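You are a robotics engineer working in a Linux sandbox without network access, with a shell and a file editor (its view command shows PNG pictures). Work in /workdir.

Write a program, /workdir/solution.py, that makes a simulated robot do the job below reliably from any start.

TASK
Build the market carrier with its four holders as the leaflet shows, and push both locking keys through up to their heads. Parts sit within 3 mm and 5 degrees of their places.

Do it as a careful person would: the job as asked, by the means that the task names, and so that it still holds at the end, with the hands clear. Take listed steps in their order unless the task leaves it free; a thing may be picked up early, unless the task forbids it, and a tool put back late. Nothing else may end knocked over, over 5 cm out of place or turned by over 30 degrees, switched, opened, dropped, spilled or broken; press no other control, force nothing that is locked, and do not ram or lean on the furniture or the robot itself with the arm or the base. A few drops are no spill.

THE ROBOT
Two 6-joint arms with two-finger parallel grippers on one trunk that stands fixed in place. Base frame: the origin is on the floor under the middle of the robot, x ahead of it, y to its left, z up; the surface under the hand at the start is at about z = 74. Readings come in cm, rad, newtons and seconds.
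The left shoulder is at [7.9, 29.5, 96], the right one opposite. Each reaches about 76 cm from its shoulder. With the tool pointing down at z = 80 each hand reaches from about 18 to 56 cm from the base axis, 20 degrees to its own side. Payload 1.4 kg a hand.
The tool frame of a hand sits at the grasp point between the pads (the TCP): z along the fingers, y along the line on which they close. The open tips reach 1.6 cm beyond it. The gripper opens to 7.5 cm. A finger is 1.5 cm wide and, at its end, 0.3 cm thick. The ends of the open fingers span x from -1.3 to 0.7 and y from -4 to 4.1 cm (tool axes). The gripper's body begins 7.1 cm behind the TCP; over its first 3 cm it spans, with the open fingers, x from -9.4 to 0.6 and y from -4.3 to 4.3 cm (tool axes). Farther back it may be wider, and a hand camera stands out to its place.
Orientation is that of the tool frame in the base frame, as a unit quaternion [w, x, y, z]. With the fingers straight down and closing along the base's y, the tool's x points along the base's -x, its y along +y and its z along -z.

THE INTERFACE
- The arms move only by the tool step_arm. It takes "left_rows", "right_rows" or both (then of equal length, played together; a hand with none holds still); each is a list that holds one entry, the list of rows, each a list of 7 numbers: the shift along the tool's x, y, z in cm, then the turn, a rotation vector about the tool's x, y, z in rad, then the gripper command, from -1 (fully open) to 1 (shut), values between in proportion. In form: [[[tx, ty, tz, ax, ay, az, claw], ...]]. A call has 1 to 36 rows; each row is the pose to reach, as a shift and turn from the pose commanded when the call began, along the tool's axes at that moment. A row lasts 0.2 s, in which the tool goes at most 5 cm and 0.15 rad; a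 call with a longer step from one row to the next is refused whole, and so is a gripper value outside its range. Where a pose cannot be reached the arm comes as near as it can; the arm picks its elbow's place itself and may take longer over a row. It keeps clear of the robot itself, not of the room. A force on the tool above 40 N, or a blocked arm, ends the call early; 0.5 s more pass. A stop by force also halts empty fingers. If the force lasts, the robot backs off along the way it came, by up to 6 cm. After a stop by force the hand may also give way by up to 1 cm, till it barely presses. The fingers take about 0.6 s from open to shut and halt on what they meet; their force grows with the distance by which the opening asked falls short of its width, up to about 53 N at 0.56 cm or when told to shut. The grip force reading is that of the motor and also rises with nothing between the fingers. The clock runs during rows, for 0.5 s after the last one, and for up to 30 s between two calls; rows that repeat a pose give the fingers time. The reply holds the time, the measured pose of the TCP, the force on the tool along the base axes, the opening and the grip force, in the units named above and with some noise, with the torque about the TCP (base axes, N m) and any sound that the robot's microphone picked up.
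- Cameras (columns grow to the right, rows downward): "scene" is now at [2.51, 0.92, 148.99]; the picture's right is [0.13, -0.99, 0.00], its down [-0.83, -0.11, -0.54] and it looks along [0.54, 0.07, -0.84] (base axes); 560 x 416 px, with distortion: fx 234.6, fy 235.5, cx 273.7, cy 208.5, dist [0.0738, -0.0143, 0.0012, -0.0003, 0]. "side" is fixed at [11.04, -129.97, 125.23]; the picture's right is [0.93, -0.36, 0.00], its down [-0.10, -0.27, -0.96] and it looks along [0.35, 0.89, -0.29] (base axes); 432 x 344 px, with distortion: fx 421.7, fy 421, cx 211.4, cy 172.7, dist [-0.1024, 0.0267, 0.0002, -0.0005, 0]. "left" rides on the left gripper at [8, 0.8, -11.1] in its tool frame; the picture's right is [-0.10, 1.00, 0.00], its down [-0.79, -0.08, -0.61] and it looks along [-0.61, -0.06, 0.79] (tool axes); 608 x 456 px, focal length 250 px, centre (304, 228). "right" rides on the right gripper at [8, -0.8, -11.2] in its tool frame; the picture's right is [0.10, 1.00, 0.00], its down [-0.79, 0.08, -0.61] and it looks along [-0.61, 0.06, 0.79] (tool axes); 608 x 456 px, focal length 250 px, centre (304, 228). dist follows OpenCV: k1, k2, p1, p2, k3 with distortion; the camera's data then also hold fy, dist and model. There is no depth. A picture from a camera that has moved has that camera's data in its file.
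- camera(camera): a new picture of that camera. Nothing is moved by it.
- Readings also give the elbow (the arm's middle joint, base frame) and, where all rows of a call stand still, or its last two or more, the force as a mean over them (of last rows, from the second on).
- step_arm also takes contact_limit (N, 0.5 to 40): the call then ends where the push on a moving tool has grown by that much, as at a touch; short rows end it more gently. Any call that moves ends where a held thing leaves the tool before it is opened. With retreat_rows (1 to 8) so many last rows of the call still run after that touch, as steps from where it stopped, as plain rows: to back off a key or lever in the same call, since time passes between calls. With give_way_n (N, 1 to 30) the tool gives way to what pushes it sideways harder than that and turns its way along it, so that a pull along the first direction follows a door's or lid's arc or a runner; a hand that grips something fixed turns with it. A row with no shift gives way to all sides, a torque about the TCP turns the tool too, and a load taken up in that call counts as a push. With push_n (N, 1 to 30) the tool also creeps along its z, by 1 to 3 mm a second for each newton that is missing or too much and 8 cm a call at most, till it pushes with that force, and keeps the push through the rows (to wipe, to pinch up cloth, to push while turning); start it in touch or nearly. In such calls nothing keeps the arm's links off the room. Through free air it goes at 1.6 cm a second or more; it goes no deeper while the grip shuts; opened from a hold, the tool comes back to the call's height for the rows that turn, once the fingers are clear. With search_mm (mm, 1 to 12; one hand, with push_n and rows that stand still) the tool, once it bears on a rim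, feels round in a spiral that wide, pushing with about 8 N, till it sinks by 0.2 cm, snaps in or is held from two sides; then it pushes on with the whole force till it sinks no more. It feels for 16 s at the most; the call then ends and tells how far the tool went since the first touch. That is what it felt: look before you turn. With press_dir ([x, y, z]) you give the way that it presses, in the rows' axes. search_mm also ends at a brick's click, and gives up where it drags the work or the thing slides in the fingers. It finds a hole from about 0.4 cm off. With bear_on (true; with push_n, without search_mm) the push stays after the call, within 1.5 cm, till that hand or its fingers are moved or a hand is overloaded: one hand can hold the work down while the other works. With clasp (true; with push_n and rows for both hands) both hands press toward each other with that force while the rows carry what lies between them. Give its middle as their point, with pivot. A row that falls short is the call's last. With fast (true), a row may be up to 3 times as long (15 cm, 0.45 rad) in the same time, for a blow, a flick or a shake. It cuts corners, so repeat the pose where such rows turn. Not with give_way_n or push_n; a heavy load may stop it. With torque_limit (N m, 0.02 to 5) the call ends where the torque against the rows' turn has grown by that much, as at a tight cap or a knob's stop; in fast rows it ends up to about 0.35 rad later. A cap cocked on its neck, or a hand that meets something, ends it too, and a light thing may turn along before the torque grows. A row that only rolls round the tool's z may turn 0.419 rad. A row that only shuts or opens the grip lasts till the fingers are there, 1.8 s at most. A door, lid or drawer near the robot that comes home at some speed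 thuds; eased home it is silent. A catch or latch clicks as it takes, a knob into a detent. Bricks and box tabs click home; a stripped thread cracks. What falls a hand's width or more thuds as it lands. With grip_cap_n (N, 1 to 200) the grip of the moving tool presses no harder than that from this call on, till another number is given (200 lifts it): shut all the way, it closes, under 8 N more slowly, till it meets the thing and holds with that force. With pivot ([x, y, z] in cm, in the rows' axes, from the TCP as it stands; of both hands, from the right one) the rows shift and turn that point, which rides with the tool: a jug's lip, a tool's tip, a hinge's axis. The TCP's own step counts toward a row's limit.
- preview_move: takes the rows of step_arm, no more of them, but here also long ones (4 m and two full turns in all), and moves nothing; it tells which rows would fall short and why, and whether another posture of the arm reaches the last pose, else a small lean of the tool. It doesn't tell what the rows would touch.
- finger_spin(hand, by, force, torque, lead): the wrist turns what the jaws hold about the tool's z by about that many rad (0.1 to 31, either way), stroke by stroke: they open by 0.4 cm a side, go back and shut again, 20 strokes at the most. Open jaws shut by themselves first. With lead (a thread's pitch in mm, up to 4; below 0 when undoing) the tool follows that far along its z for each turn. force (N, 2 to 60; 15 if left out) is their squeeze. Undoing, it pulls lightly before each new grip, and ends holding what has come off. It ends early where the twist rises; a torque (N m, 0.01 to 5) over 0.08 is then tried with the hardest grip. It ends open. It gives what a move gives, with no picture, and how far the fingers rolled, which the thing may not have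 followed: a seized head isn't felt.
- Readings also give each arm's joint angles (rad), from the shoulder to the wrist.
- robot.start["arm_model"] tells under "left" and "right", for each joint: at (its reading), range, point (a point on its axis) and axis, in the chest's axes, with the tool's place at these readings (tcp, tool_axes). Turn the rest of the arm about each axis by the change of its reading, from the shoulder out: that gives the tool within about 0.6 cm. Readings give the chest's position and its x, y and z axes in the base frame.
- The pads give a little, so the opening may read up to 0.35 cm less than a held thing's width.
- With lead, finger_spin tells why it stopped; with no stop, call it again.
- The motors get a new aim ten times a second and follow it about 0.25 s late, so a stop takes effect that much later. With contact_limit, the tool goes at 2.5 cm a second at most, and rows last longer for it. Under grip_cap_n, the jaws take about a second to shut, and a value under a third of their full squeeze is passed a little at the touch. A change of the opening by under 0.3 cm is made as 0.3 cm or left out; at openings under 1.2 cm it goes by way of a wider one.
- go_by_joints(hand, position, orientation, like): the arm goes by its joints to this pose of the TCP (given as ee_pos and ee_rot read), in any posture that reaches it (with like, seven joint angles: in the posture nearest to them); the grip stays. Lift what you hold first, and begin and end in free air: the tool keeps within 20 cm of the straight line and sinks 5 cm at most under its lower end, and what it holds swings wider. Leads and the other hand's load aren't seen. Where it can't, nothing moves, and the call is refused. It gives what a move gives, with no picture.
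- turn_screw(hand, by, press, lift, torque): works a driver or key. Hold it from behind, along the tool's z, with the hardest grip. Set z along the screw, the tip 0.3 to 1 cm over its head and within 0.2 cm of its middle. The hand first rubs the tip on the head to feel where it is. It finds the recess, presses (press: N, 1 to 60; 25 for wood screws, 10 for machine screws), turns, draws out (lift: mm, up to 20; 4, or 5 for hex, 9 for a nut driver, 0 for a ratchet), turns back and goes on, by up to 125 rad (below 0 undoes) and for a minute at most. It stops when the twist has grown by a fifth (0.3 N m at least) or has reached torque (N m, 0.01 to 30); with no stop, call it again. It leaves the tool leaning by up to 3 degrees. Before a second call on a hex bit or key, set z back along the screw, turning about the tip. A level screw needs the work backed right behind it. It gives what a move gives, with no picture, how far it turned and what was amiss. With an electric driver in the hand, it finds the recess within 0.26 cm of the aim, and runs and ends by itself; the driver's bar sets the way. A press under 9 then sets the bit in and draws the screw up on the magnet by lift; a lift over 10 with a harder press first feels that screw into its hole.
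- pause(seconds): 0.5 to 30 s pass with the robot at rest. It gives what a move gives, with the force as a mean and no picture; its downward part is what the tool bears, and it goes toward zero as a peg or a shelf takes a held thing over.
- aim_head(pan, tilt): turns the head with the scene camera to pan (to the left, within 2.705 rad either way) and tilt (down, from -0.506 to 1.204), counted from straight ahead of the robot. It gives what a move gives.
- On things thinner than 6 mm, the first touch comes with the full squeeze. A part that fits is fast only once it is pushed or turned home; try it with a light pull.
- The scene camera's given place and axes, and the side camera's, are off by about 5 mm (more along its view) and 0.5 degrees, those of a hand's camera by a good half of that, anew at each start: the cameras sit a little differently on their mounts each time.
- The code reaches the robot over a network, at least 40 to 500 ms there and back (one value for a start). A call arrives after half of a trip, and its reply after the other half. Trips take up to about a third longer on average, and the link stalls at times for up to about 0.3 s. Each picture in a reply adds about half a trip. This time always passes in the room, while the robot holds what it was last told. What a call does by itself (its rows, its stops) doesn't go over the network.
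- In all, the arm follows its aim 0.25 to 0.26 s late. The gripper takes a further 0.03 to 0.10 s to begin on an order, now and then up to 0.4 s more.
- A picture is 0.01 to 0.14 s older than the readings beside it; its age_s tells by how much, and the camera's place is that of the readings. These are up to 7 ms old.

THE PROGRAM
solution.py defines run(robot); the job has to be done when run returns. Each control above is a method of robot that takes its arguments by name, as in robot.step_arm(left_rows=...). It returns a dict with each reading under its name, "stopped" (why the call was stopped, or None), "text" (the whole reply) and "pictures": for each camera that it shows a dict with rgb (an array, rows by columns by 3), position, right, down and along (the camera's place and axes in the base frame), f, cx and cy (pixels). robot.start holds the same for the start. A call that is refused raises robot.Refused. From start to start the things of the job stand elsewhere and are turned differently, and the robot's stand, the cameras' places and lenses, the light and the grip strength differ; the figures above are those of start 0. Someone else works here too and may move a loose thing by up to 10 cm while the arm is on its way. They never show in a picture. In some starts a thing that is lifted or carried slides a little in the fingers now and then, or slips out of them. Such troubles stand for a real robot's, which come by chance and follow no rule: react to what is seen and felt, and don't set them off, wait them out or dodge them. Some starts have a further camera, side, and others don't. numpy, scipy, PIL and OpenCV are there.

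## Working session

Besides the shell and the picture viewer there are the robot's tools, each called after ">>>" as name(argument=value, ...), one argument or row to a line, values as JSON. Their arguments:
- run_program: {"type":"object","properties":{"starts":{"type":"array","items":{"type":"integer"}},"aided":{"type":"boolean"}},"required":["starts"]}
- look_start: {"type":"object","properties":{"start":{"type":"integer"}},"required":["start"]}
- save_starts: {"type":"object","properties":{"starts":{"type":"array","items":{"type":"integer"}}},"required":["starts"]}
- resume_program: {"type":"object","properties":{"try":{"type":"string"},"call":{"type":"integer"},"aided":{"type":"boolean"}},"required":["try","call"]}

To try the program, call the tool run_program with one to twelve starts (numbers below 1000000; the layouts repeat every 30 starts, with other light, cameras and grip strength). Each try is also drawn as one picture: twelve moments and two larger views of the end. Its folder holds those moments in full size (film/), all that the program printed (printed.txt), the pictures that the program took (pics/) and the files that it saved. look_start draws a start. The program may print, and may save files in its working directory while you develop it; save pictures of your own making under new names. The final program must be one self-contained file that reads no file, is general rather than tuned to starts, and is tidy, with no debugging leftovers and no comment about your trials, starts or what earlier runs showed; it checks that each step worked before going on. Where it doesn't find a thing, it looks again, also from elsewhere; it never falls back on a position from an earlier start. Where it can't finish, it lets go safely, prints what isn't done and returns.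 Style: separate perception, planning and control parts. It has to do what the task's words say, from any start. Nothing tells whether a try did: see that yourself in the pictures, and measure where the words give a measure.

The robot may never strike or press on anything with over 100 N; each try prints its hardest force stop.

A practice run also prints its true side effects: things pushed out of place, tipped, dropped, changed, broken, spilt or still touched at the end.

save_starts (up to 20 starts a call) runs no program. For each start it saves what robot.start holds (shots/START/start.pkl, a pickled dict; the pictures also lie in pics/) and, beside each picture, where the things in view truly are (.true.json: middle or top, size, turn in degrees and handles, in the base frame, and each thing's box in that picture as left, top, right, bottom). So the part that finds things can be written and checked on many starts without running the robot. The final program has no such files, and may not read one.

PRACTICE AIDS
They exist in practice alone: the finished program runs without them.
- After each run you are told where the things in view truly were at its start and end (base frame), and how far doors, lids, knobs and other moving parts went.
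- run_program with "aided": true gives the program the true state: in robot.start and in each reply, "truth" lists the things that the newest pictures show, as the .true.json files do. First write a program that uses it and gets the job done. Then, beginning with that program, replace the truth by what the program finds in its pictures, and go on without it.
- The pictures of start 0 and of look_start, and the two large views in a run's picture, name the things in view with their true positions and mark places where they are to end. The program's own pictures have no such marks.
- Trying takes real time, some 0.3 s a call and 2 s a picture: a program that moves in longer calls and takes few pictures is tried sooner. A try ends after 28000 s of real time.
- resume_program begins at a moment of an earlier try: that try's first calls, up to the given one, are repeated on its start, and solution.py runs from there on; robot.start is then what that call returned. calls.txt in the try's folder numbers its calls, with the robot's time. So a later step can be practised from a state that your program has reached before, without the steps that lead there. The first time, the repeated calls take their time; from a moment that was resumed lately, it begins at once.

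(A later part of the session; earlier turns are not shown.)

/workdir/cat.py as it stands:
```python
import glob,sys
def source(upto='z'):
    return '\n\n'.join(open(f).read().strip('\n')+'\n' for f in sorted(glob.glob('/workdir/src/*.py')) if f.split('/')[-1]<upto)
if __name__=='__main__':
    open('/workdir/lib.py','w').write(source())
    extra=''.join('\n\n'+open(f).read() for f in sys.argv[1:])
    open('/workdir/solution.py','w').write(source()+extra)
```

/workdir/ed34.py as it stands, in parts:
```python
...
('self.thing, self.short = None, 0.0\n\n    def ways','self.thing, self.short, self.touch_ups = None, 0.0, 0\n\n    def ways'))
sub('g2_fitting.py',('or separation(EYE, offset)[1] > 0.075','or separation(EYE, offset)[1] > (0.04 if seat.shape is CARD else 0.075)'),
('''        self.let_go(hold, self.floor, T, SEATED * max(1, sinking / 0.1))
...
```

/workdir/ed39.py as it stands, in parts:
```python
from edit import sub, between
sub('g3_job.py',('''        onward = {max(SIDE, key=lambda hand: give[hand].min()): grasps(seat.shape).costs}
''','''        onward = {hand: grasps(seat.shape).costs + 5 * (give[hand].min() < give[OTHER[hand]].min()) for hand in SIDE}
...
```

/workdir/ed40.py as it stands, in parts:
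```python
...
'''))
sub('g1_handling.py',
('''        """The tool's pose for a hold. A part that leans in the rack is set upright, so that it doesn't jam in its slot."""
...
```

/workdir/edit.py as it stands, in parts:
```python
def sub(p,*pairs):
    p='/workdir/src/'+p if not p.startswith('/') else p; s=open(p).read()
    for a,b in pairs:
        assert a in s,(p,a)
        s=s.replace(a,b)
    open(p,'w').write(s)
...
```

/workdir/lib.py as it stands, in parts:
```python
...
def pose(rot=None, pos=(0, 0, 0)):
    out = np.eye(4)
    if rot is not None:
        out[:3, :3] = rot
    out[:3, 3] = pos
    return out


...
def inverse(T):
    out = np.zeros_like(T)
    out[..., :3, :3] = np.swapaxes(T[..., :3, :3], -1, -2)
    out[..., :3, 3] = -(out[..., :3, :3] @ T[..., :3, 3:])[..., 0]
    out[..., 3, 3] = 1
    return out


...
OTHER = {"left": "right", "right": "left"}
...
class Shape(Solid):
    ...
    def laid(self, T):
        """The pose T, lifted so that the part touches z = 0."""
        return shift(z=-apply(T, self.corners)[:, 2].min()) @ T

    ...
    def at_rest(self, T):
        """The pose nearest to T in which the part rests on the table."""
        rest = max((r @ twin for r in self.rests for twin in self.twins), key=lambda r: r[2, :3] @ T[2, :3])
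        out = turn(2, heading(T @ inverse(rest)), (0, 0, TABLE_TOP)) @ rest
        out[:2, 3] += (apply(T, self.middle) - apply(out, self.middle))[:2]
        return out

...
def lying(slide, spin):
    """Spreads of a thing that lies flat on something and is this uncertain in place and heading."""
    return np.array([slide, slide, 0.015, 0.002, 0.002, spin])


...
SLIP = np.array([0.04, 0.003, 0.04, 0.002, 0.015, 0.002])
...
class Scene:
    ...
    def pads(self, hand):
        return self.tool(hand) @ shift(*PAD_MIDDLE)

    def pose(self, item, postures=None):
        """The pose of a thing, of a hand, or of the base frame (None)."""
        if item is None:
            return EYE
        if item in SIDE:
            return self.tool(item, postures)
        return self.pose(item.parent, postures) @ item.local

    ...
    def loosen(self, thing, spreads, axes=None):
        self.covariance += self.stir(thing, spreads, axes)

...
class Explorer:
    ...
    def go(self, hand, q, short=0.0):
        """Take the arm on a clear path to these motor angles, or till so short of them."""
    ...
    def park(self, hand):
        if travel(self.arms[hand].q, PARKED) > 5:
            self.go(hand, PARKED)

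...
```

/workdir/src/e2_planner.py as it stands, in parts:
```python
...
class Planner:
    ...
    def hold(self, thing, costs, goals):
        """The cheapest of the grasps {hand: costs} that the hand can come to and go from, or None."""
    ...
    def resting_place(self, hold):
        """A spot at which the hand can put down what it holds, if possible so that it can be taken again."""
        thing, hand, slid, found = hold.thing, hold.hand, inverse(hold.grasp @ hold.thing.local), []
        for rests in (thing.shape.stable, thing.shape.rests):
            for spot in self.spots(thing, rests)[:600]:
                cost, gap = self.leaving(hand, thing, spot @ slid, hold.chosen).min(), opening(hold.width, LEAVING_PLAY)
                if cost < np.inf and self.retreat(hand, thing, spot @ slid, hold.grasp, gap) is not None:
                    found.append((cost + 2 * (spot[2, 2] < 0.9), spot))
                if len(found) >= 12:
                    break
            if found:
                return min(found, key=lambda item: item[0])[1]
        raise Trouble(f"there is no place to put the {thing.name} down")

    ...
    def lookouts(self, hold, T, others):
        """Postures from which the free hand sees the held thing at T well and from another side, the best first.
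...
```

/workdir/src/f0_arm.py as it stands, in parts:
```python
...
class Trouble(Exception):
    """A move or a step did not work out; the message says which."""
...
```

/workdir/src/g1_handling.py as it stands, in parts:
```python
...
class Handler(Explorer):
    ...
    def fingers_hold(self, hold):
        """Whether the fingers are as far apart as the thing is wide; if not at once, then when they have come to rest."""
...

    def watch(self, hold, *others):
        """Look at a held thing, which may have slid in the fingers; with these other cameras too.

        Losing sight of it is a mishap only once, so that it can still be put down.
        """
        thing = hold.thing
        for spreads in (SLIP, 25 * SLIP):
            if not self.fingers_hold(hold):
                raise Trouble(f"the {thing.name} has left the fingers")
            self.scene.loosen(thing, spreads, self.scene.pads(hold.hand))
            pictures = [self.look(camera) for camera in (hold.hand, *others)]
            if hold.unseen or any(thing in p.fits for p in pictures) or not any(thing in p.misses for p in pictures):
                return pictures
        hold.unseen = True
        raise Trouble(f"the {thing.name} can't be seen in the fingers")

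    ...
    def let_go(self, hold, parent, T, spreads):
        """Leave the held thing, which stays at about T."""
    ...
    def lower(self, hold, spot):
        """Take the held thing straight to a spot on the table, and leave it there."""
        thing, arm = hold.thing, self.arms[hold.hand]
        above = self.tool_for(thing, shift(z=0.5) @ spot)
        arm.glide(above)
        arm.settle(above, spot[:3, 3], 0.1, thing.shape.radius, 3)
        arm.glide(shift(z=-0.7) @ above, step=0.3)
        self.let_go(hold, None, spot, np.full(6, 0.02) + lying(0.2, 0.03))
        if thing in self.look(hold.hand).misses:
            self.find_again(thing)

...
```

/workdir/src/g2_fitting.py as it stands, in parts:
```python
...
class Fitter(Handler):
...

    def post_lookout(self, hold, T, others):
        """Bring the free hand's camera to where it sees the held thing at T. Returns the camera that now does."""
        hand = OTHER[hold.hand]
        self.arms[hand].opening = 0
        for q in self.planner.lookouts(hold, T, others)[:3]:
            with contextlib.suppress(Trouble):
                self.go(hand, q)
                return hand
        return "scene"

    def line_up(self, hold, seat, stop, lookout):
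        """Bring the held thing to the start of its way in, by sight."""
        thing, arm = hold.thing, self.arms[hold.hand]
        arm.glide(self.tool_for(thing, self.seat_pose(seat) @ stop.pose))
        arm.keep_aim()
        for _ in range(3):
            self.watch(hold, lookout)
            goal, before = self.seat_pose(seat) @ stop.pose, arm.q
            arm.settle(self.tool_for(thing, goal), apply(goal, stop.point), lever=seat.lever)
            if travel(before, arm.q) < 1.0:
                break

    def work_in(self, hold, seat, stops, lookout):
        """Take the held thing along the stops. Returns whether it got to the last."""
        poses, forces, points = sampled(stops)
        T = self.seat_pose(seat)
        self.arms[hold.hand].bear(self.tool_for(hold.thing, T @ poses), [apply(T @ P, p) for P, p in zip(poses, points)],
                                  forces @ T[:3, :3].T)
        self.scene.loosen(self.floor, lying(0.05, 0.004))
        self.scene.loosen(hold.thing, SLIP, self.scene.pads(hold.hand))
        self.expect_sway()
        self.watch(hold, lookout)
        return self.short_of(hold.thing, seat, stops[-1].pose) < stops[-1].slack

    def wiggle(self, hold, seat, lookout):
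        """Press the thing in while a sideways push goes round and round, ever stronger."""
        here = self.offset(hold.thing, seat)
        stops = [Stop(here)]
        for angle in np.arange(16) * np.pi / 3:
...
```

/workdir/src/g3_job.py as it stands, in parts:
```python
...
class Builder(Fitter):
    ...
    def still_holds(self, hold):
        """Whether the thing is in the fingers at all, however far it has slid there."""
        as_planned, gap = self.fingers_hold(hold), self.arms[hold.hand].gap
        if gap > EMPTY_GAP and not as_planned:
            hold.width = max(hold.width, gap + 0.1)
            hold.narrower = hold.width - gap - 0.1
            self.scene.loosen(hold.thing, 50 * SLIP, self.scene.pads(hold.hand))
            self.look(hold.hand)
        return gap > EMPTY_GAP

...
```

```bash
cd /workdir; grep -n "class Shape" -A75 src/c1_kit.py; sed -n 20,42p src/e2_planner.py; sed -n 148,238p src/e2_planner.py
```

```text
36:class Shape(Solid):
37-    """A kind of part: its edges to see it by, and its bulk to keep clear of.
38-
39-    A part stands on z = 0 of its own frame. Falls are the other ways in which it can lie.
40-    """
41-
42-    def __init__(self, pieces, falls=(), boxes=None, twins=(EYE, HALF_TURN)):
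43-        super().__init__(pieces)
44-        self.twins = twins
45-        self.boxes = boxes or [box_around(self.corners)]
46-        self.edges, self.directions = self.creases(min(0.45, self.radius / 14))
47-        picks = np.random.default_rng(0).uniform(self.low, self.high, (3000, 3))
48-        depths = self.distance(picks)
49-        self.weight = 0.006 * np.prod(self.high - self.low) * (depths < 0).mean()
50-        inner = picks[depths < 0.5 * depths.min()]
51-        self.inner = inner[spread_out(inner, 30)]
52-        outline = self.edges[spread_out(self.edges, int(8 * self.radius) + 20)]
53-        self.spheres = np.c_[outline, np.full(len(outline), 0.15)]
54-        self.wobble = wobble(self.high - self.middle)
55-        self.rests = [self.laid(T) for T in (EYE, *falls)]
56-        self.stable = [T for T in self.rests if self.steadiness(T) > 0.13]
57-        self.overturn = shift(*self.middle) @ ON_HEAD @ shift(*-self.middle)
58-
59-    def laid(self, T):
60-        """The pose T, lifted so that the part touches z = 0."""
61-        return shift(z=-apply(T, self.corners)[:, 2].min()) @ T
62-
63-    def steadiness(self, T):
64-        """The half width of the foot on which the part stands in the pose T, over the height of its middle."""
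65-        corners = apply(T, self.corners)
66-        return np.ptp(corners[corners[:, 2] < 0.05, :2], axis=0).min() / 2 / apply(T, self.middle)[2]
67-
68-    def at_rest(self, T):
69-        """The pose nearest to T in which the part rests on the table."""
70-        rest = max((r @ twin for r in self.rests for twin in self.twins), key=lambda r: r[2, :3] @ T[2, :3])
71-        out = turn(2, heading(T @ inverse(rest)), (0, 0, TABLE_TOP)) @ rest
72-        out[:2, 3] += (apply(T, self.middle) - apply(out, self.middle))[:2]
73-        return out
74-
75-    def is_resting(self, T):
76-        return np.linalg.norm(apply(T, self.corners) - apply(self.at_rest(T), self.corners), axis=1).max() < 0.4
77-
78-
79-class Pierced(Shape):
80-    """A holder's shape, with the windows that a finger can go into; they play no part in seeing it."""
81-
82-    OUTLINE = (0.2, 6.1), (1.1, 7.6), (1.35, 8.6), (1.0, 9.6), (0.3, 10.3)
83-    WINDOWS = Solid([np.vstack([cuboid(both(half), both(9), [z]) for half, z in OUTLINE])])
84-
85-    def distance(self, points):
86-        return np.maximum(super().distance(points), -self.WINDOWS.distance(points))
87-
88-
89-CORNERS = list(itertools.product((-1, 1), (-1, 1)))
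90-FLOOR_TOP, SEAT_U, SEAT_V, MORTISE_U, GROOVE_V = 1.8, 5.6, 5.0, 11.8, 9.4
91-RACK_SLOT_STEP, RACK_CARD = 4.2, (-14.8, 6.3, 1.4)
92-
93-
94-def floor_pieces():
95-    grooves = [(both(10.675), both(0.425, k * GROOVE_V), (1.0, 3)) for k in (-1, 0, 1)]
96-    sockets = [(both(1.535, i * SEAT_U), both(1.535, j * SEAT_V), (0.75, 3)) for i, j in CORNERS]
97-    mortises = [(both(0.735, i * MORTISE_U), both(1.53), (0.5, 3)) for i in (-1, 1)]
98-    return carved((both(13.7), both(10.8), (0, FLOOR_TOP)), grooves + sockets + mortises)
99-
100-
101-def rack_pieces():
102-    slots = [(both(10.78), both(0.475, k * RACK_SLOT_STEP), (1.0, 3)) for k in range(4)]
103-    mortises = [(both(1.58, x), both(0.78, -5.6), (1.2, 3)) for x in (-4.0, 6.1)]
104-    card = (both(0.16, RACK_CARD[0]), both(3.15, RACK_CARD[1]), (RACK_CARD[2], 3))
105-    return carved(((-16.5, 12.1), (-7.8, 14.6), (0, 2.4)), slots + mortises + [card])
106-
107-
108-def holder_half(z):
109-    """Outer half length and half width of a holder at this height."""
110-    return np.array([3.53 + 0.081 * z, 3.09 + 0.061 * z])
111-
    twin: np.ndarray
    grasp: np.ndarray
    width: float
    gap: float
    cost: float
    coming: np.ndarray
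    unseen: bool = False
    narrower: float = 0.0

    def tool(self, T):
        """The tool's pose for the thing at T."""
        return T @ self.twin @ self.grasp

    @property
    def chosen(self):
        """Marks this grasp among those of the thing."""
        return (grasps(self.thing.shape).poses == self.grasp).all((1, 2))


def opening(width, play):
    return float(np.clip(width + play, 1.3, FULL_GAP))


    def rate(self, hand, thing, poses, play, wanted=None, twist=0.0):
        """The cost of each grasp for taking the thing through these poses, with the fingers opened by play at the first."""
        options = grasps(thing.shape)
        costs = np.full(len(options.costs), np.inf)
        if wanted is not None and not wanted.any():
            return costs
        tools = twisted(np.array(poses)[:, None] @ options.poses, twist)
        tools[:, [] if wanted is None else ~wanted] = np.nan
        q = self.scene.arms[hand].solve(tools)
        margins = limit_margin(q).min(0)
        usable = margins > 0.08
        for width in np.unique(options.widths[usable]):
            chosen = np.flatnonzero(usable & (options.widths == width))
            gaps = self.space(hand, opening(width, play), [thing], PARKED).gaps(q[0, chosen], 1.5, False)
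            shut = self.space(hand, width, [thing], PARKED)
            for row in q[1:]:
                gaps[gaps > 0.12] = np.minimum(gaps[gaps > 0.12], shut.gaps(row[chosen[gaps > 0.12]], 1.5, False))
            chosen, gaps = chosen[gaps > 0.12], gaps[gaps > 0.12]
            costs[chosen] = 0.15 / gaps + 0.12 / margins[chosen] + stretch(q[:, chosen]).max(0)
        return costs + 2 * self.failures(hand, tools).max(0)

    def failures(self, hand, tools):
        """How often the hand has failed at about each of these poses."""
        return sum((np.abs((tools - T) / (0.3, 0.3, 0.3, 3.5)).max((-2, -1)) < 1 for T in self.shunned[hand]), np.zeros(tools.shape[:-2]))

    def retreat(self, hand, thing, T, grasp, gap, twist=0.0, other_q=PARKED):
        """A straight shift that takes the open hand clear of the thing at T, or None."""
        tool, model = T @ grasp, self.scene.arms[hand]
        space, spheres = self.space(hand, gap, [thing], other_q), hand_spheres(gap)
        own = Obstacles(moved_boxes(T, thing.shape.boxes))
        back, up = -tool[:3, 2], unit(UP - tool[:3, 1] * tool[2, 1])
        tool = twisted(tool, twist)
        for direction in (back, unit(back + up), up):
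            shifts = turn(2, np.zeros(20), np.outer(np.arange(1, 21) * 0.5, direction))
            around = space.gaps(model.solve(shifts @ tool), 1.5, False)
            free = np.flatnonzero(np.minimum(own.gaps(shifts @ tool, spheres), around + 0.3) > 1.0)
            if len(free) and around[:free[0]].min(initial=1) > 0.1:
                passing = apply(inverse(T) @ shifts[:free[0] + 1] @ tool, spheres[:, :3])
                if all((thing.shape.distance(points) - spheres[:, 3]).min() > 0.05 for points in passing):
                    return shifts[free[0]]
        return None

    def taking(self, hand, thing, T, wanted=None, twists=TWISTS[:1]):
        """Costs of the grasps (columns) for lifting the thing from T, for each twist and twin (rows).

        With a twist the fingers come askew, and turn the thing into line as they shut.
        """
        return np.array([10 * abs(twist) + self.rate(hand, thing, [T @ twin, shift(z=LIFT) @ T @ twin],
                                                     TAKING_PLAY + 6 * abs(twist), wanted, twist)
                         for twist in twists for twin in thing.shape.twins])

    def any_taking(self, thing, askew=True):
        """Costs {hand: table} for lifting the thing from where it is, askew only if there is no other way; or None."""
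        for twists in (TWISTS[:1], TWISTS)[:1 + askew]:
            costs = {hand: self.taking(hand, thing, self.scene.pose(thing), None, twists) + grasps(thing.shape).costs for hand in SIDE}
            if self.hold(thing, costs, []):
                return costs
        return None

    def giving(self, hand, thing, seat, T):
        """Costs of the grasps for fitting the thing into the seat at T."""
        options = grasps(thing.shape)
        costs = options.costs + self.rate(hand, thing, [T @ seat.last, T @ seat.mouth, T @ seat.approach], LEAVING_PLAY)
        starts = T @ np.array([way[0].pose for way in seat.ways()])[:, None] @ options.poses[costs < np.inf]
        barred = (limit_margin(self.scene.arms[hand].solve(starts)) < 0.08).mean(0)
        costs[costs < np.inf] += np.where(barred < 1, barred, np.inf)
        return costs

    def hold(self, thing, costs, goals):
        """The cheapest of the grasps {hand: costs} that the hand can come to and go from, or None."""
        options, T = grasps(thing.shape), self.scene.pose(thing)
        ranked = sorted((cost, hand, *index) for hand, table in costs.items()
                        for index, cost in np.ndenumerate(table) if cost < np.inf)
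        for cost, hand, row, i in ranked[:25]:
            twist, twin = list(itertools.product(TWISTS, thing.shape.twins))[row]
            grasp, width = options.poses[i], options.widths[i]
            gap = opening(width, TAKING_PLAY + 6 * abs(twist))
            coming = self.retreat(hand, thing, T @ twin, grasp, gap, twist)
            if coming is not None and self.failures(hand, T @ twin @ grasp) < 3 and all(
                    self.retreat(hand, thing, goal, grasp, opening(width, LEAVING_PLAY)) is not None for goal in goals):
                twin = inverse(T) @ twisted(T @ twin @ grasp, twist) @ inverse(grasp)
                gap += self.spare(hand, thing, T @ twin @ grasp, coming, gap) * (width < 1)
                return Hold(thing, hand, twin, grasp, width, gap, cost, coming)
        return None

    def spare(self, hand, thing, tool, way, gap):
        """How much farther apart the fingers can be, with no loss of room, as they go this way from round a thing."""
        q = self.scene.arms[hand].solve(blend(tool, way @ tool, np.linspace(0, 1, 5)))
        rooms = {more: self.space(hand, gap + more, [thing], PARKED).gaps(q, 0.8, False) for more in (0, 0.5, 1)}
        return max(more for more, room in rooms.items() if not (room < rooms[0] - 0.05).any())
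```

```bash
cd /workdir; cat > ed42.py <<'EOF'
from edit import sub
sub('g2_fitting.py', ('''    def post_lookout(self, hold, T, others):
        """Bring the free hand's camera to where it sees the held thing at T. Returns the camera that now does."""
        hand = OTHER[hold.hand]
        self.arms[hand].opening = 0
        for q in self.planner.lookouts(hold, T, others)[:3]:
            with contextlib.suppress(Trouble):
                self.go(hand, q)
                return hand
        return "scene"

''', ''))
sub('g1_handling.py', ('''    def watch(self, hold, *others):
        """Look at a held thing, which may have slid in the fingers; with these other cameras too.

        Losing sight of it is a mishap only once, so that it can still be put down.
        """
        thing = hold.thing
        for spreads in (SLIP, 25 * SLIP):
            if not self.fingers_hold(hold):
                raise Trouble(f"the {thing.name} has left the fingers")
            self.scene.loosen(thing, spreads, self.scene.pads(hold.hand))
            pictures = [self.look(camera) for camera in (hold.hand, *others)]
            if hold.unseen or any(thing in p.fits for p in pictures) or not any(thing in p.misses for p in pictures):
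                return pictures
''', '''    def post_lookout(self, hold, T, others):
        """Bring the free hand's camera to where it sees the held thing at T. Returns the camera that now does."""
        hand = OTHER[hold.hand]
        self.arms[hand].opening = 0
        for q in self.planner.lookouts(hold, T, others)[:3]:
            with contextlib.suppress(Trouble):
                self.go(hand, q)
                return hand
        return "scene"

    def glance(self, hold, others):
        """Pictures of a held thing that may have slid a little."""
        self.scene.loosen(hold.thing, SLIP, self.scene.pads(hold.hand))
        return [self.look(camera) for camera in (hold.hand, *others)]

    def inspect(self, hold, others=(), spreads=25 * SLIP):
        """Pictures of a held thing that may have slid far. The free hand looks first, as it sees all of it."""
        free, T = OTHER[hold.hand], self.scene.pose(hold.thing)
        lookout = free if free in others else self.post_lookout(hold, T, [T])
        self.scene.loosen(hold.thing, spreads, self.scene.pads(hold.hand))
        pictures = [self.look(camera) for camera in dict.fromkeys((lookout, hold.hand, *others))]
        if free not in others:
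            self.park(free)
        return pictures

    def watch(self, hold, *others):
        """Look at a held thing, which may have slid in the fingers; with these other cameras too.

        Losing sight of it is a mishap only once, so that it can still be put down.
        """
        thing = hold.thing
        for look in (self.glance, self.inspect):
            if not self.fingers_hold(hold):
                raise Trouble(f"the {thing.name} has left the fingers")
            pictures = look(hold, others)
            if hold.unseen or any(thing in p.fits for p in pictures) or not any(thing in p.misses for p in pictures):
                return pictures
'''),
('''        self.let_go(hold, None, spot, np.full(6, 0.02) + lying(0.2, 0.03))''',
 '''        self.let_go(hold, None, thing.shape.at_rest(spot), np.full(6, 0.02) + lying(0.2, 0.03))'''))
sub('g3_job.py', ('''            self.scene.loosen(hold.thing, 50 * SLIP, self.scene.pads(hold.hand))
            self.look(hold.hand)
''', '''            self.inspect(hold, spreads=50 * SLIP)
'''))
sub('e2_planner.py', ('''        thing, hand, slid, found = hold.thing, hold.hand, inverse(hold.grasp @ hold.thing.local), []
        for rests in (thing.shape.stable, thing.shape.rests):
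''', '''        thing, hand, slid, found = hold.thing, hold.hand, inverse(hold.grasp @ hold.thing.local), []
        askew = [thing.shape.laid(rest @ twin @ inverse(slid)) for rest in thing.shape.rests for twin in thing.shape.twins]
        for rests in (thing.shape.stable, thing.shape.rests, askew):
'''))
EOF
python3 ed42.py && python3 lint.py; grep -n "watch\|post_lookout" dev.py | head; grep -n "class Rig" -A60 src/f0_arm.py | head -90; cat tr.sh
```

```text
undefined set() set() unused set() long lines 0
198:class Rig:
199-    """The robot, and what its cameras have told about the scene."""
200-
201-    def __init__(self, robot):
202-        self.robot = robot
203-        start = robot.start
204-        self.arms = {hand: Arm(self, hand, start) for hand in SIDE}
205-        self.lenses = {hand: Picture(hand, start["pictures"][hand], None) for hand in SIDE}
206-        seats = {hand: inverse(arm.reading) @ self.lenses[hand].given for hand, arm in self.arms.items()}
207-        self.scene = Scene(seats, self.postures())
208-
209-    def postures(self):
210-        return {hand: (arm.q, arm.drive, arm.gap) for hand, arm in self.arms.items()}
211-
212-    def note(self, reply=None):
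213-        for arm in self.arms.values():
214-            if reply is not None:
215-                arm.read(reply)
216-        self.scene.moved(self.postures())
217-
218-    def photo(self, camera):
219-        return Picture(camera, self.robot.camera(camera=camera)["pictures"][camera], self.postures())
#!/bin/sh
# short trace of a run folder
grep -E "REACH|DONE|>>|! |FIND|FOUND|CONFIRM|SURVEY|SLIDE|SQUEEZE|FINAL|SET|RECOVER|PASS|AIM" runs/$1/trace.txt | sed -E 's/ short 0.00.*//; s/ +/ /g; s/\[ /[/g; s/ z \[.*//; s/ gaps .*//; s/seat block/blk/; s/locking key/key/; s/ divider//; s/REACH //; s/ t[0-9]+ / /' | awk '/^ DONE/{printf " ok%s", $NF; next} /^ SET/{printf "%s",$0; next} {printf "\n%s",$0}' | cut -c1-${2:-170}; echo
```

```bash
cd /workdir; cat off.py | head -120; cat q45.py | head -40; cat runs/051_start161/printed.txt; ls runs/051_start161/pics | tail -12
```

```text
# offline: a Builder from a snapshot
import sys,glob,pickle,importlib,cat
open('/workdir/lib.py','w').write(cat.source())
from lib import *
import lib
np.set_printoptions(suppress=True,linewidth=200,precision=2)
class R:
    class Refused(Exception): pass
    def __init__(s): s.start=pickle.load(open('/workdir/shots/2/start.pkl','rb'))
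def load(run,n):
    d=pickle.load(open((glob.glob('/workdir/runs/%s/s%04d.pkl'%(run,n))+glob.glob('/workdir/runs/%s*/s%04d.pkl'%(run,n)))[0],'rb'))
    x=Builder(R()); sc=x.scene; th=lambda i:i if i is None or i in SIDE else sc.things[i]
    for h,a in x.arms.items():
        v=dict(d['arms'][h]); vars(a.friction).update(v.pop('fr')); vars(a).update(v); sc.arms[h].nominal_seat,sc.arms[h].errors=d['models'][h]
    sc.head,sc.covariance,sc.postures=d['head'],d['cov'],x.rig.postures()
    for t,(p,l) in zip(sc.things,d['things']): t.parent,t.local=th(p),l
    x.stock.table,x.stock.leaflet=d['table'],d['leaflet']; sc.furniture=[(LEAFLET,d['leaflet'],.3)]
    x.planner.room=surroundings(d['table'])+moved_boxes(d['leaflet'],LEAFLET.boxes); x.planner.unexplored=[]
    x.seats=leaflet_seats(np.sign(sc.pose(x.floor)[0,1]))
    for s,(t,short) in zip(x.seats,d['seats']): s.thing,s.short=th(t),short
    return x
def listing(x):
    for t in x.scene.known(): print(t.name,x.scene.pose(t)[:3,3].round(1),getattr(t.parent,'name',t.parent))
import json,os
def pics_of(run):
    d=glob.glob('/workdir/runs/%s*'%run)[0]; L=pickle.load(open(d+'/log.pkl','rb'))
    ns=[int(l.split()[0]) for l in open(d+'/calls.txt') if l.split()[-1]=='camera']
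    fs=[f for f in sorted(glob.glob(d+'/pics/*.png'),key=lambda f:int(os.path.basename(f).split('_')[0])) if not os.path.basename(f).startswith('000')]
    for n,f in zip(ns,fs):
        cam=f[:-4].split('_')[-1]; j=f[:-4]+'.json'
        if os.path.exists(j): data=json.load(open(j)); pics_of.last[cam]=data
        else: data=pics_of.last[cam]
        post={h:[(l[3],l[4],l[6]) for l in L if l[1]==h and l[0]<=n][-1] for h in SIDE}
        yield n,(lambda cam=cam,data=data,f=f,post=post:Picture(cam,dict(data,rgb=cv2.imread(f)[:,:,::-1]),post))
pics_of.last={}
def fresh(run,snapn):
    x=load(run,snapn); sc=x.scene
    for t in sc.things: t.local=t.parent=None
    for m in sc.arms.values(): m.errors[:]=0
    sc.head[:]=0; sc.covariance=np.diag(sc.SPREAD**2); sc.furniture=[]; x.stock.table=None
    return x
def overlay(sc,pic,s=1):
    im=cv2.resize(pic.rgb[:,:,::-1],None,fx=s,fy=s,interpolation=cv2.INTER_CUBIC); im=np.uint8(255*(im/255)**.75); scr=sc.screens(pic)
    for t in sc.known():
        for u in sc.sight(pic,t,scr).traced(EYE)[0]: cv2.circle(im,tuple(np.int32(((u+.5)*s-.5)*16)),14,(0,255,0) if t in pic.fits else (255,0,255),-1,cv2.LINE_AA,4)
    return im
def pics2(run,x,lo=0,hi=10**9):
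    """pictures with postures from their own json (and the log, where there is one)"""
    d=glob.glob('/workdir/runs/%s*'%run)[0]; L=pickle.load(open(d+'/log.pkl','rb')) if os.path.exists(d+'/log.pkl') else []
    ns=[int(l.split()[0]) for l in open(d+'/calls.txt') if l.split()[-1]=='camera']
    fs=[f for f in sorted(glob.glob(d+'/pics/*.png'),key=lambda f:int(os.path.basename(f).split('_')[0])) if not os.path.basename(f).startswith('000')]
    last={c:json.load(open(d+'/pics/000_%s.json'%c)) for c in('scene','left','right')}; out=[]
    for n,f in zip(ns,fs):
        cam=f[:-4].split('_')[-1]; j=f[:-4]+'.json'
        if os.path.exists(j): last[cam]=json.load(open(j))
        if not lo<=n<=hi: continue
        post={h:([(PARKED,np.zeros(6),0)]+[(l[3],l[4],l[6]) for l in L if l[1]==h and l[0]<=n])[-1] for h in SIDE}
        p=Picture(cam,dict(last[cam],rgb=cv2.imread(f)[:,:,::-1].copy()),post); p.n=n
        if cam in SIDE: post[cam]=(joint_angles(SIDE[cam],p.given@inverse(x.scene.arms[cam].nominal_seat)),*post[cam][1:])
        out.append(p)
    return out
def rebuild(run,seated,upto):
    """state of a clean run from its own pictures: survey, then so many seats filled"""
    x=fresh('049_start130',42); sc=x.scene
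    ps=pics2(run,x,0,60); k=[i for i,p in enumerate(ps) if p.camera=='scene'][1]; ps=ps[:k]
    sc.moved(ps[0].postures); x.stock.find_floor(ps[0])
    for p in ps[1:]: sc.moved(p.postures); sc.observe(p)
    sc.review(ps); x.stock.find_furniture(ps); x.stock.take(ps)
    x.planner.room=surroundings(x.stock.table)+moved_boxes(x.stock.leaflet,LEAFLET.boxes)
    x.seats=leaflet_seats(np.sign(sc.pose(x.floor)[0,1]))
    for s in x.seats[:seated]:
        t=x.loose(s.shape)[0]; T=x.planned_pose(s); sc.put(t,x.floor,T,SEATED,T); s.thing=t
    for p in pics2(run,x,upto-25,upto): sc.moved(p.postures); sc.observe(p)
    return x
def dump(x,f):
    sc=x.scene; ix=lambda t:t if t is None or t in SIDE else sc.things.index(t)
    pickle.dump(dict(arms={h:dict({k:v for k,v in vars(a).items() if k not in('rig','friction')},fr=vars(a.friction)) for h,a in x.arms.items()},
        models={h:(m.nominal_seat,m.errors) for h,m in sc.arms.items()},head=sc.head,cov=sc.covariance,things=[(ix(t.parent),t.local) for t in sc.things],
        table=x.stock.table,leaflet=x.stock.leaflet,seats=[(ix(s.thing),s.short) for s in x.seats],n=0),open(f,'wb'))
from off import *
import time
def conf(x,th,lo,hi):
    sc=x.scene; ps=pics2('051_start172',x,lo,hi)
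    for p in ps: sc.moved(p.postures); sc.observe(p)
    m=[sc.own_marks(p,th) for p in ps if th in p.fits]
    print('    confirm',['%d/%d'%(p.fits[th].hits,p.fits[th].count) if th in p.fits else '-' for p in ps],'own %.2f'%np.concatenate(m+[[]]).mean(),apply(sc.pose(th),th.shape.middle),sc.pose(th)[2,:3])
for seed,(lo,hi) in enumerate([(407,416)]*5+[(449,457)]*2+[(481,489)]*1+[(0,0)]):
    x=load('051_start172',1); sc=x.scene; th=x.loose(CROSS)[0]; th.local=None; th.parent=None
    sc.rng=np.random.default_rng(seed+5)
    ps=pics2('051_start172',x,lo or 407,hi or 416)
    for p in ps: sc.moved(p.postures); sc.observe(p)
    t=time.time()
    if lo: x.stock.search(ps,place=np.array([47,-22 if lo<420 else -18,78]))
    else:
        T=shift(47.7,-17.6,78.05)@turn(2,-.017)@turn(0,.255)@shift(*-CROSS.middle); sc.put(th,None,T,.2*CROSS.wobble,T@shift(*CROSS.middle))
    print(lo,'%.1fs'%(time.time()-t),th.known and (apply(sc.pose(th),th.shape.middle),sc.pose(th)[2,:3]))
    if th.known: conf(x,th,418,424)
Not in place: a long divider
981_scene.json
981_scene.png
983_right.json
983_right.png
984_scene.json
984_scene.png
986_right.json
986_right.png
987_scene.json
987_scene.png
999_right.json
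999_right.png
```

```bash
cd /workdir; cp -r src bak/src_052; python3 cat.py dev.py; wc -l solution.py
```

```text
3653 solution.py
```

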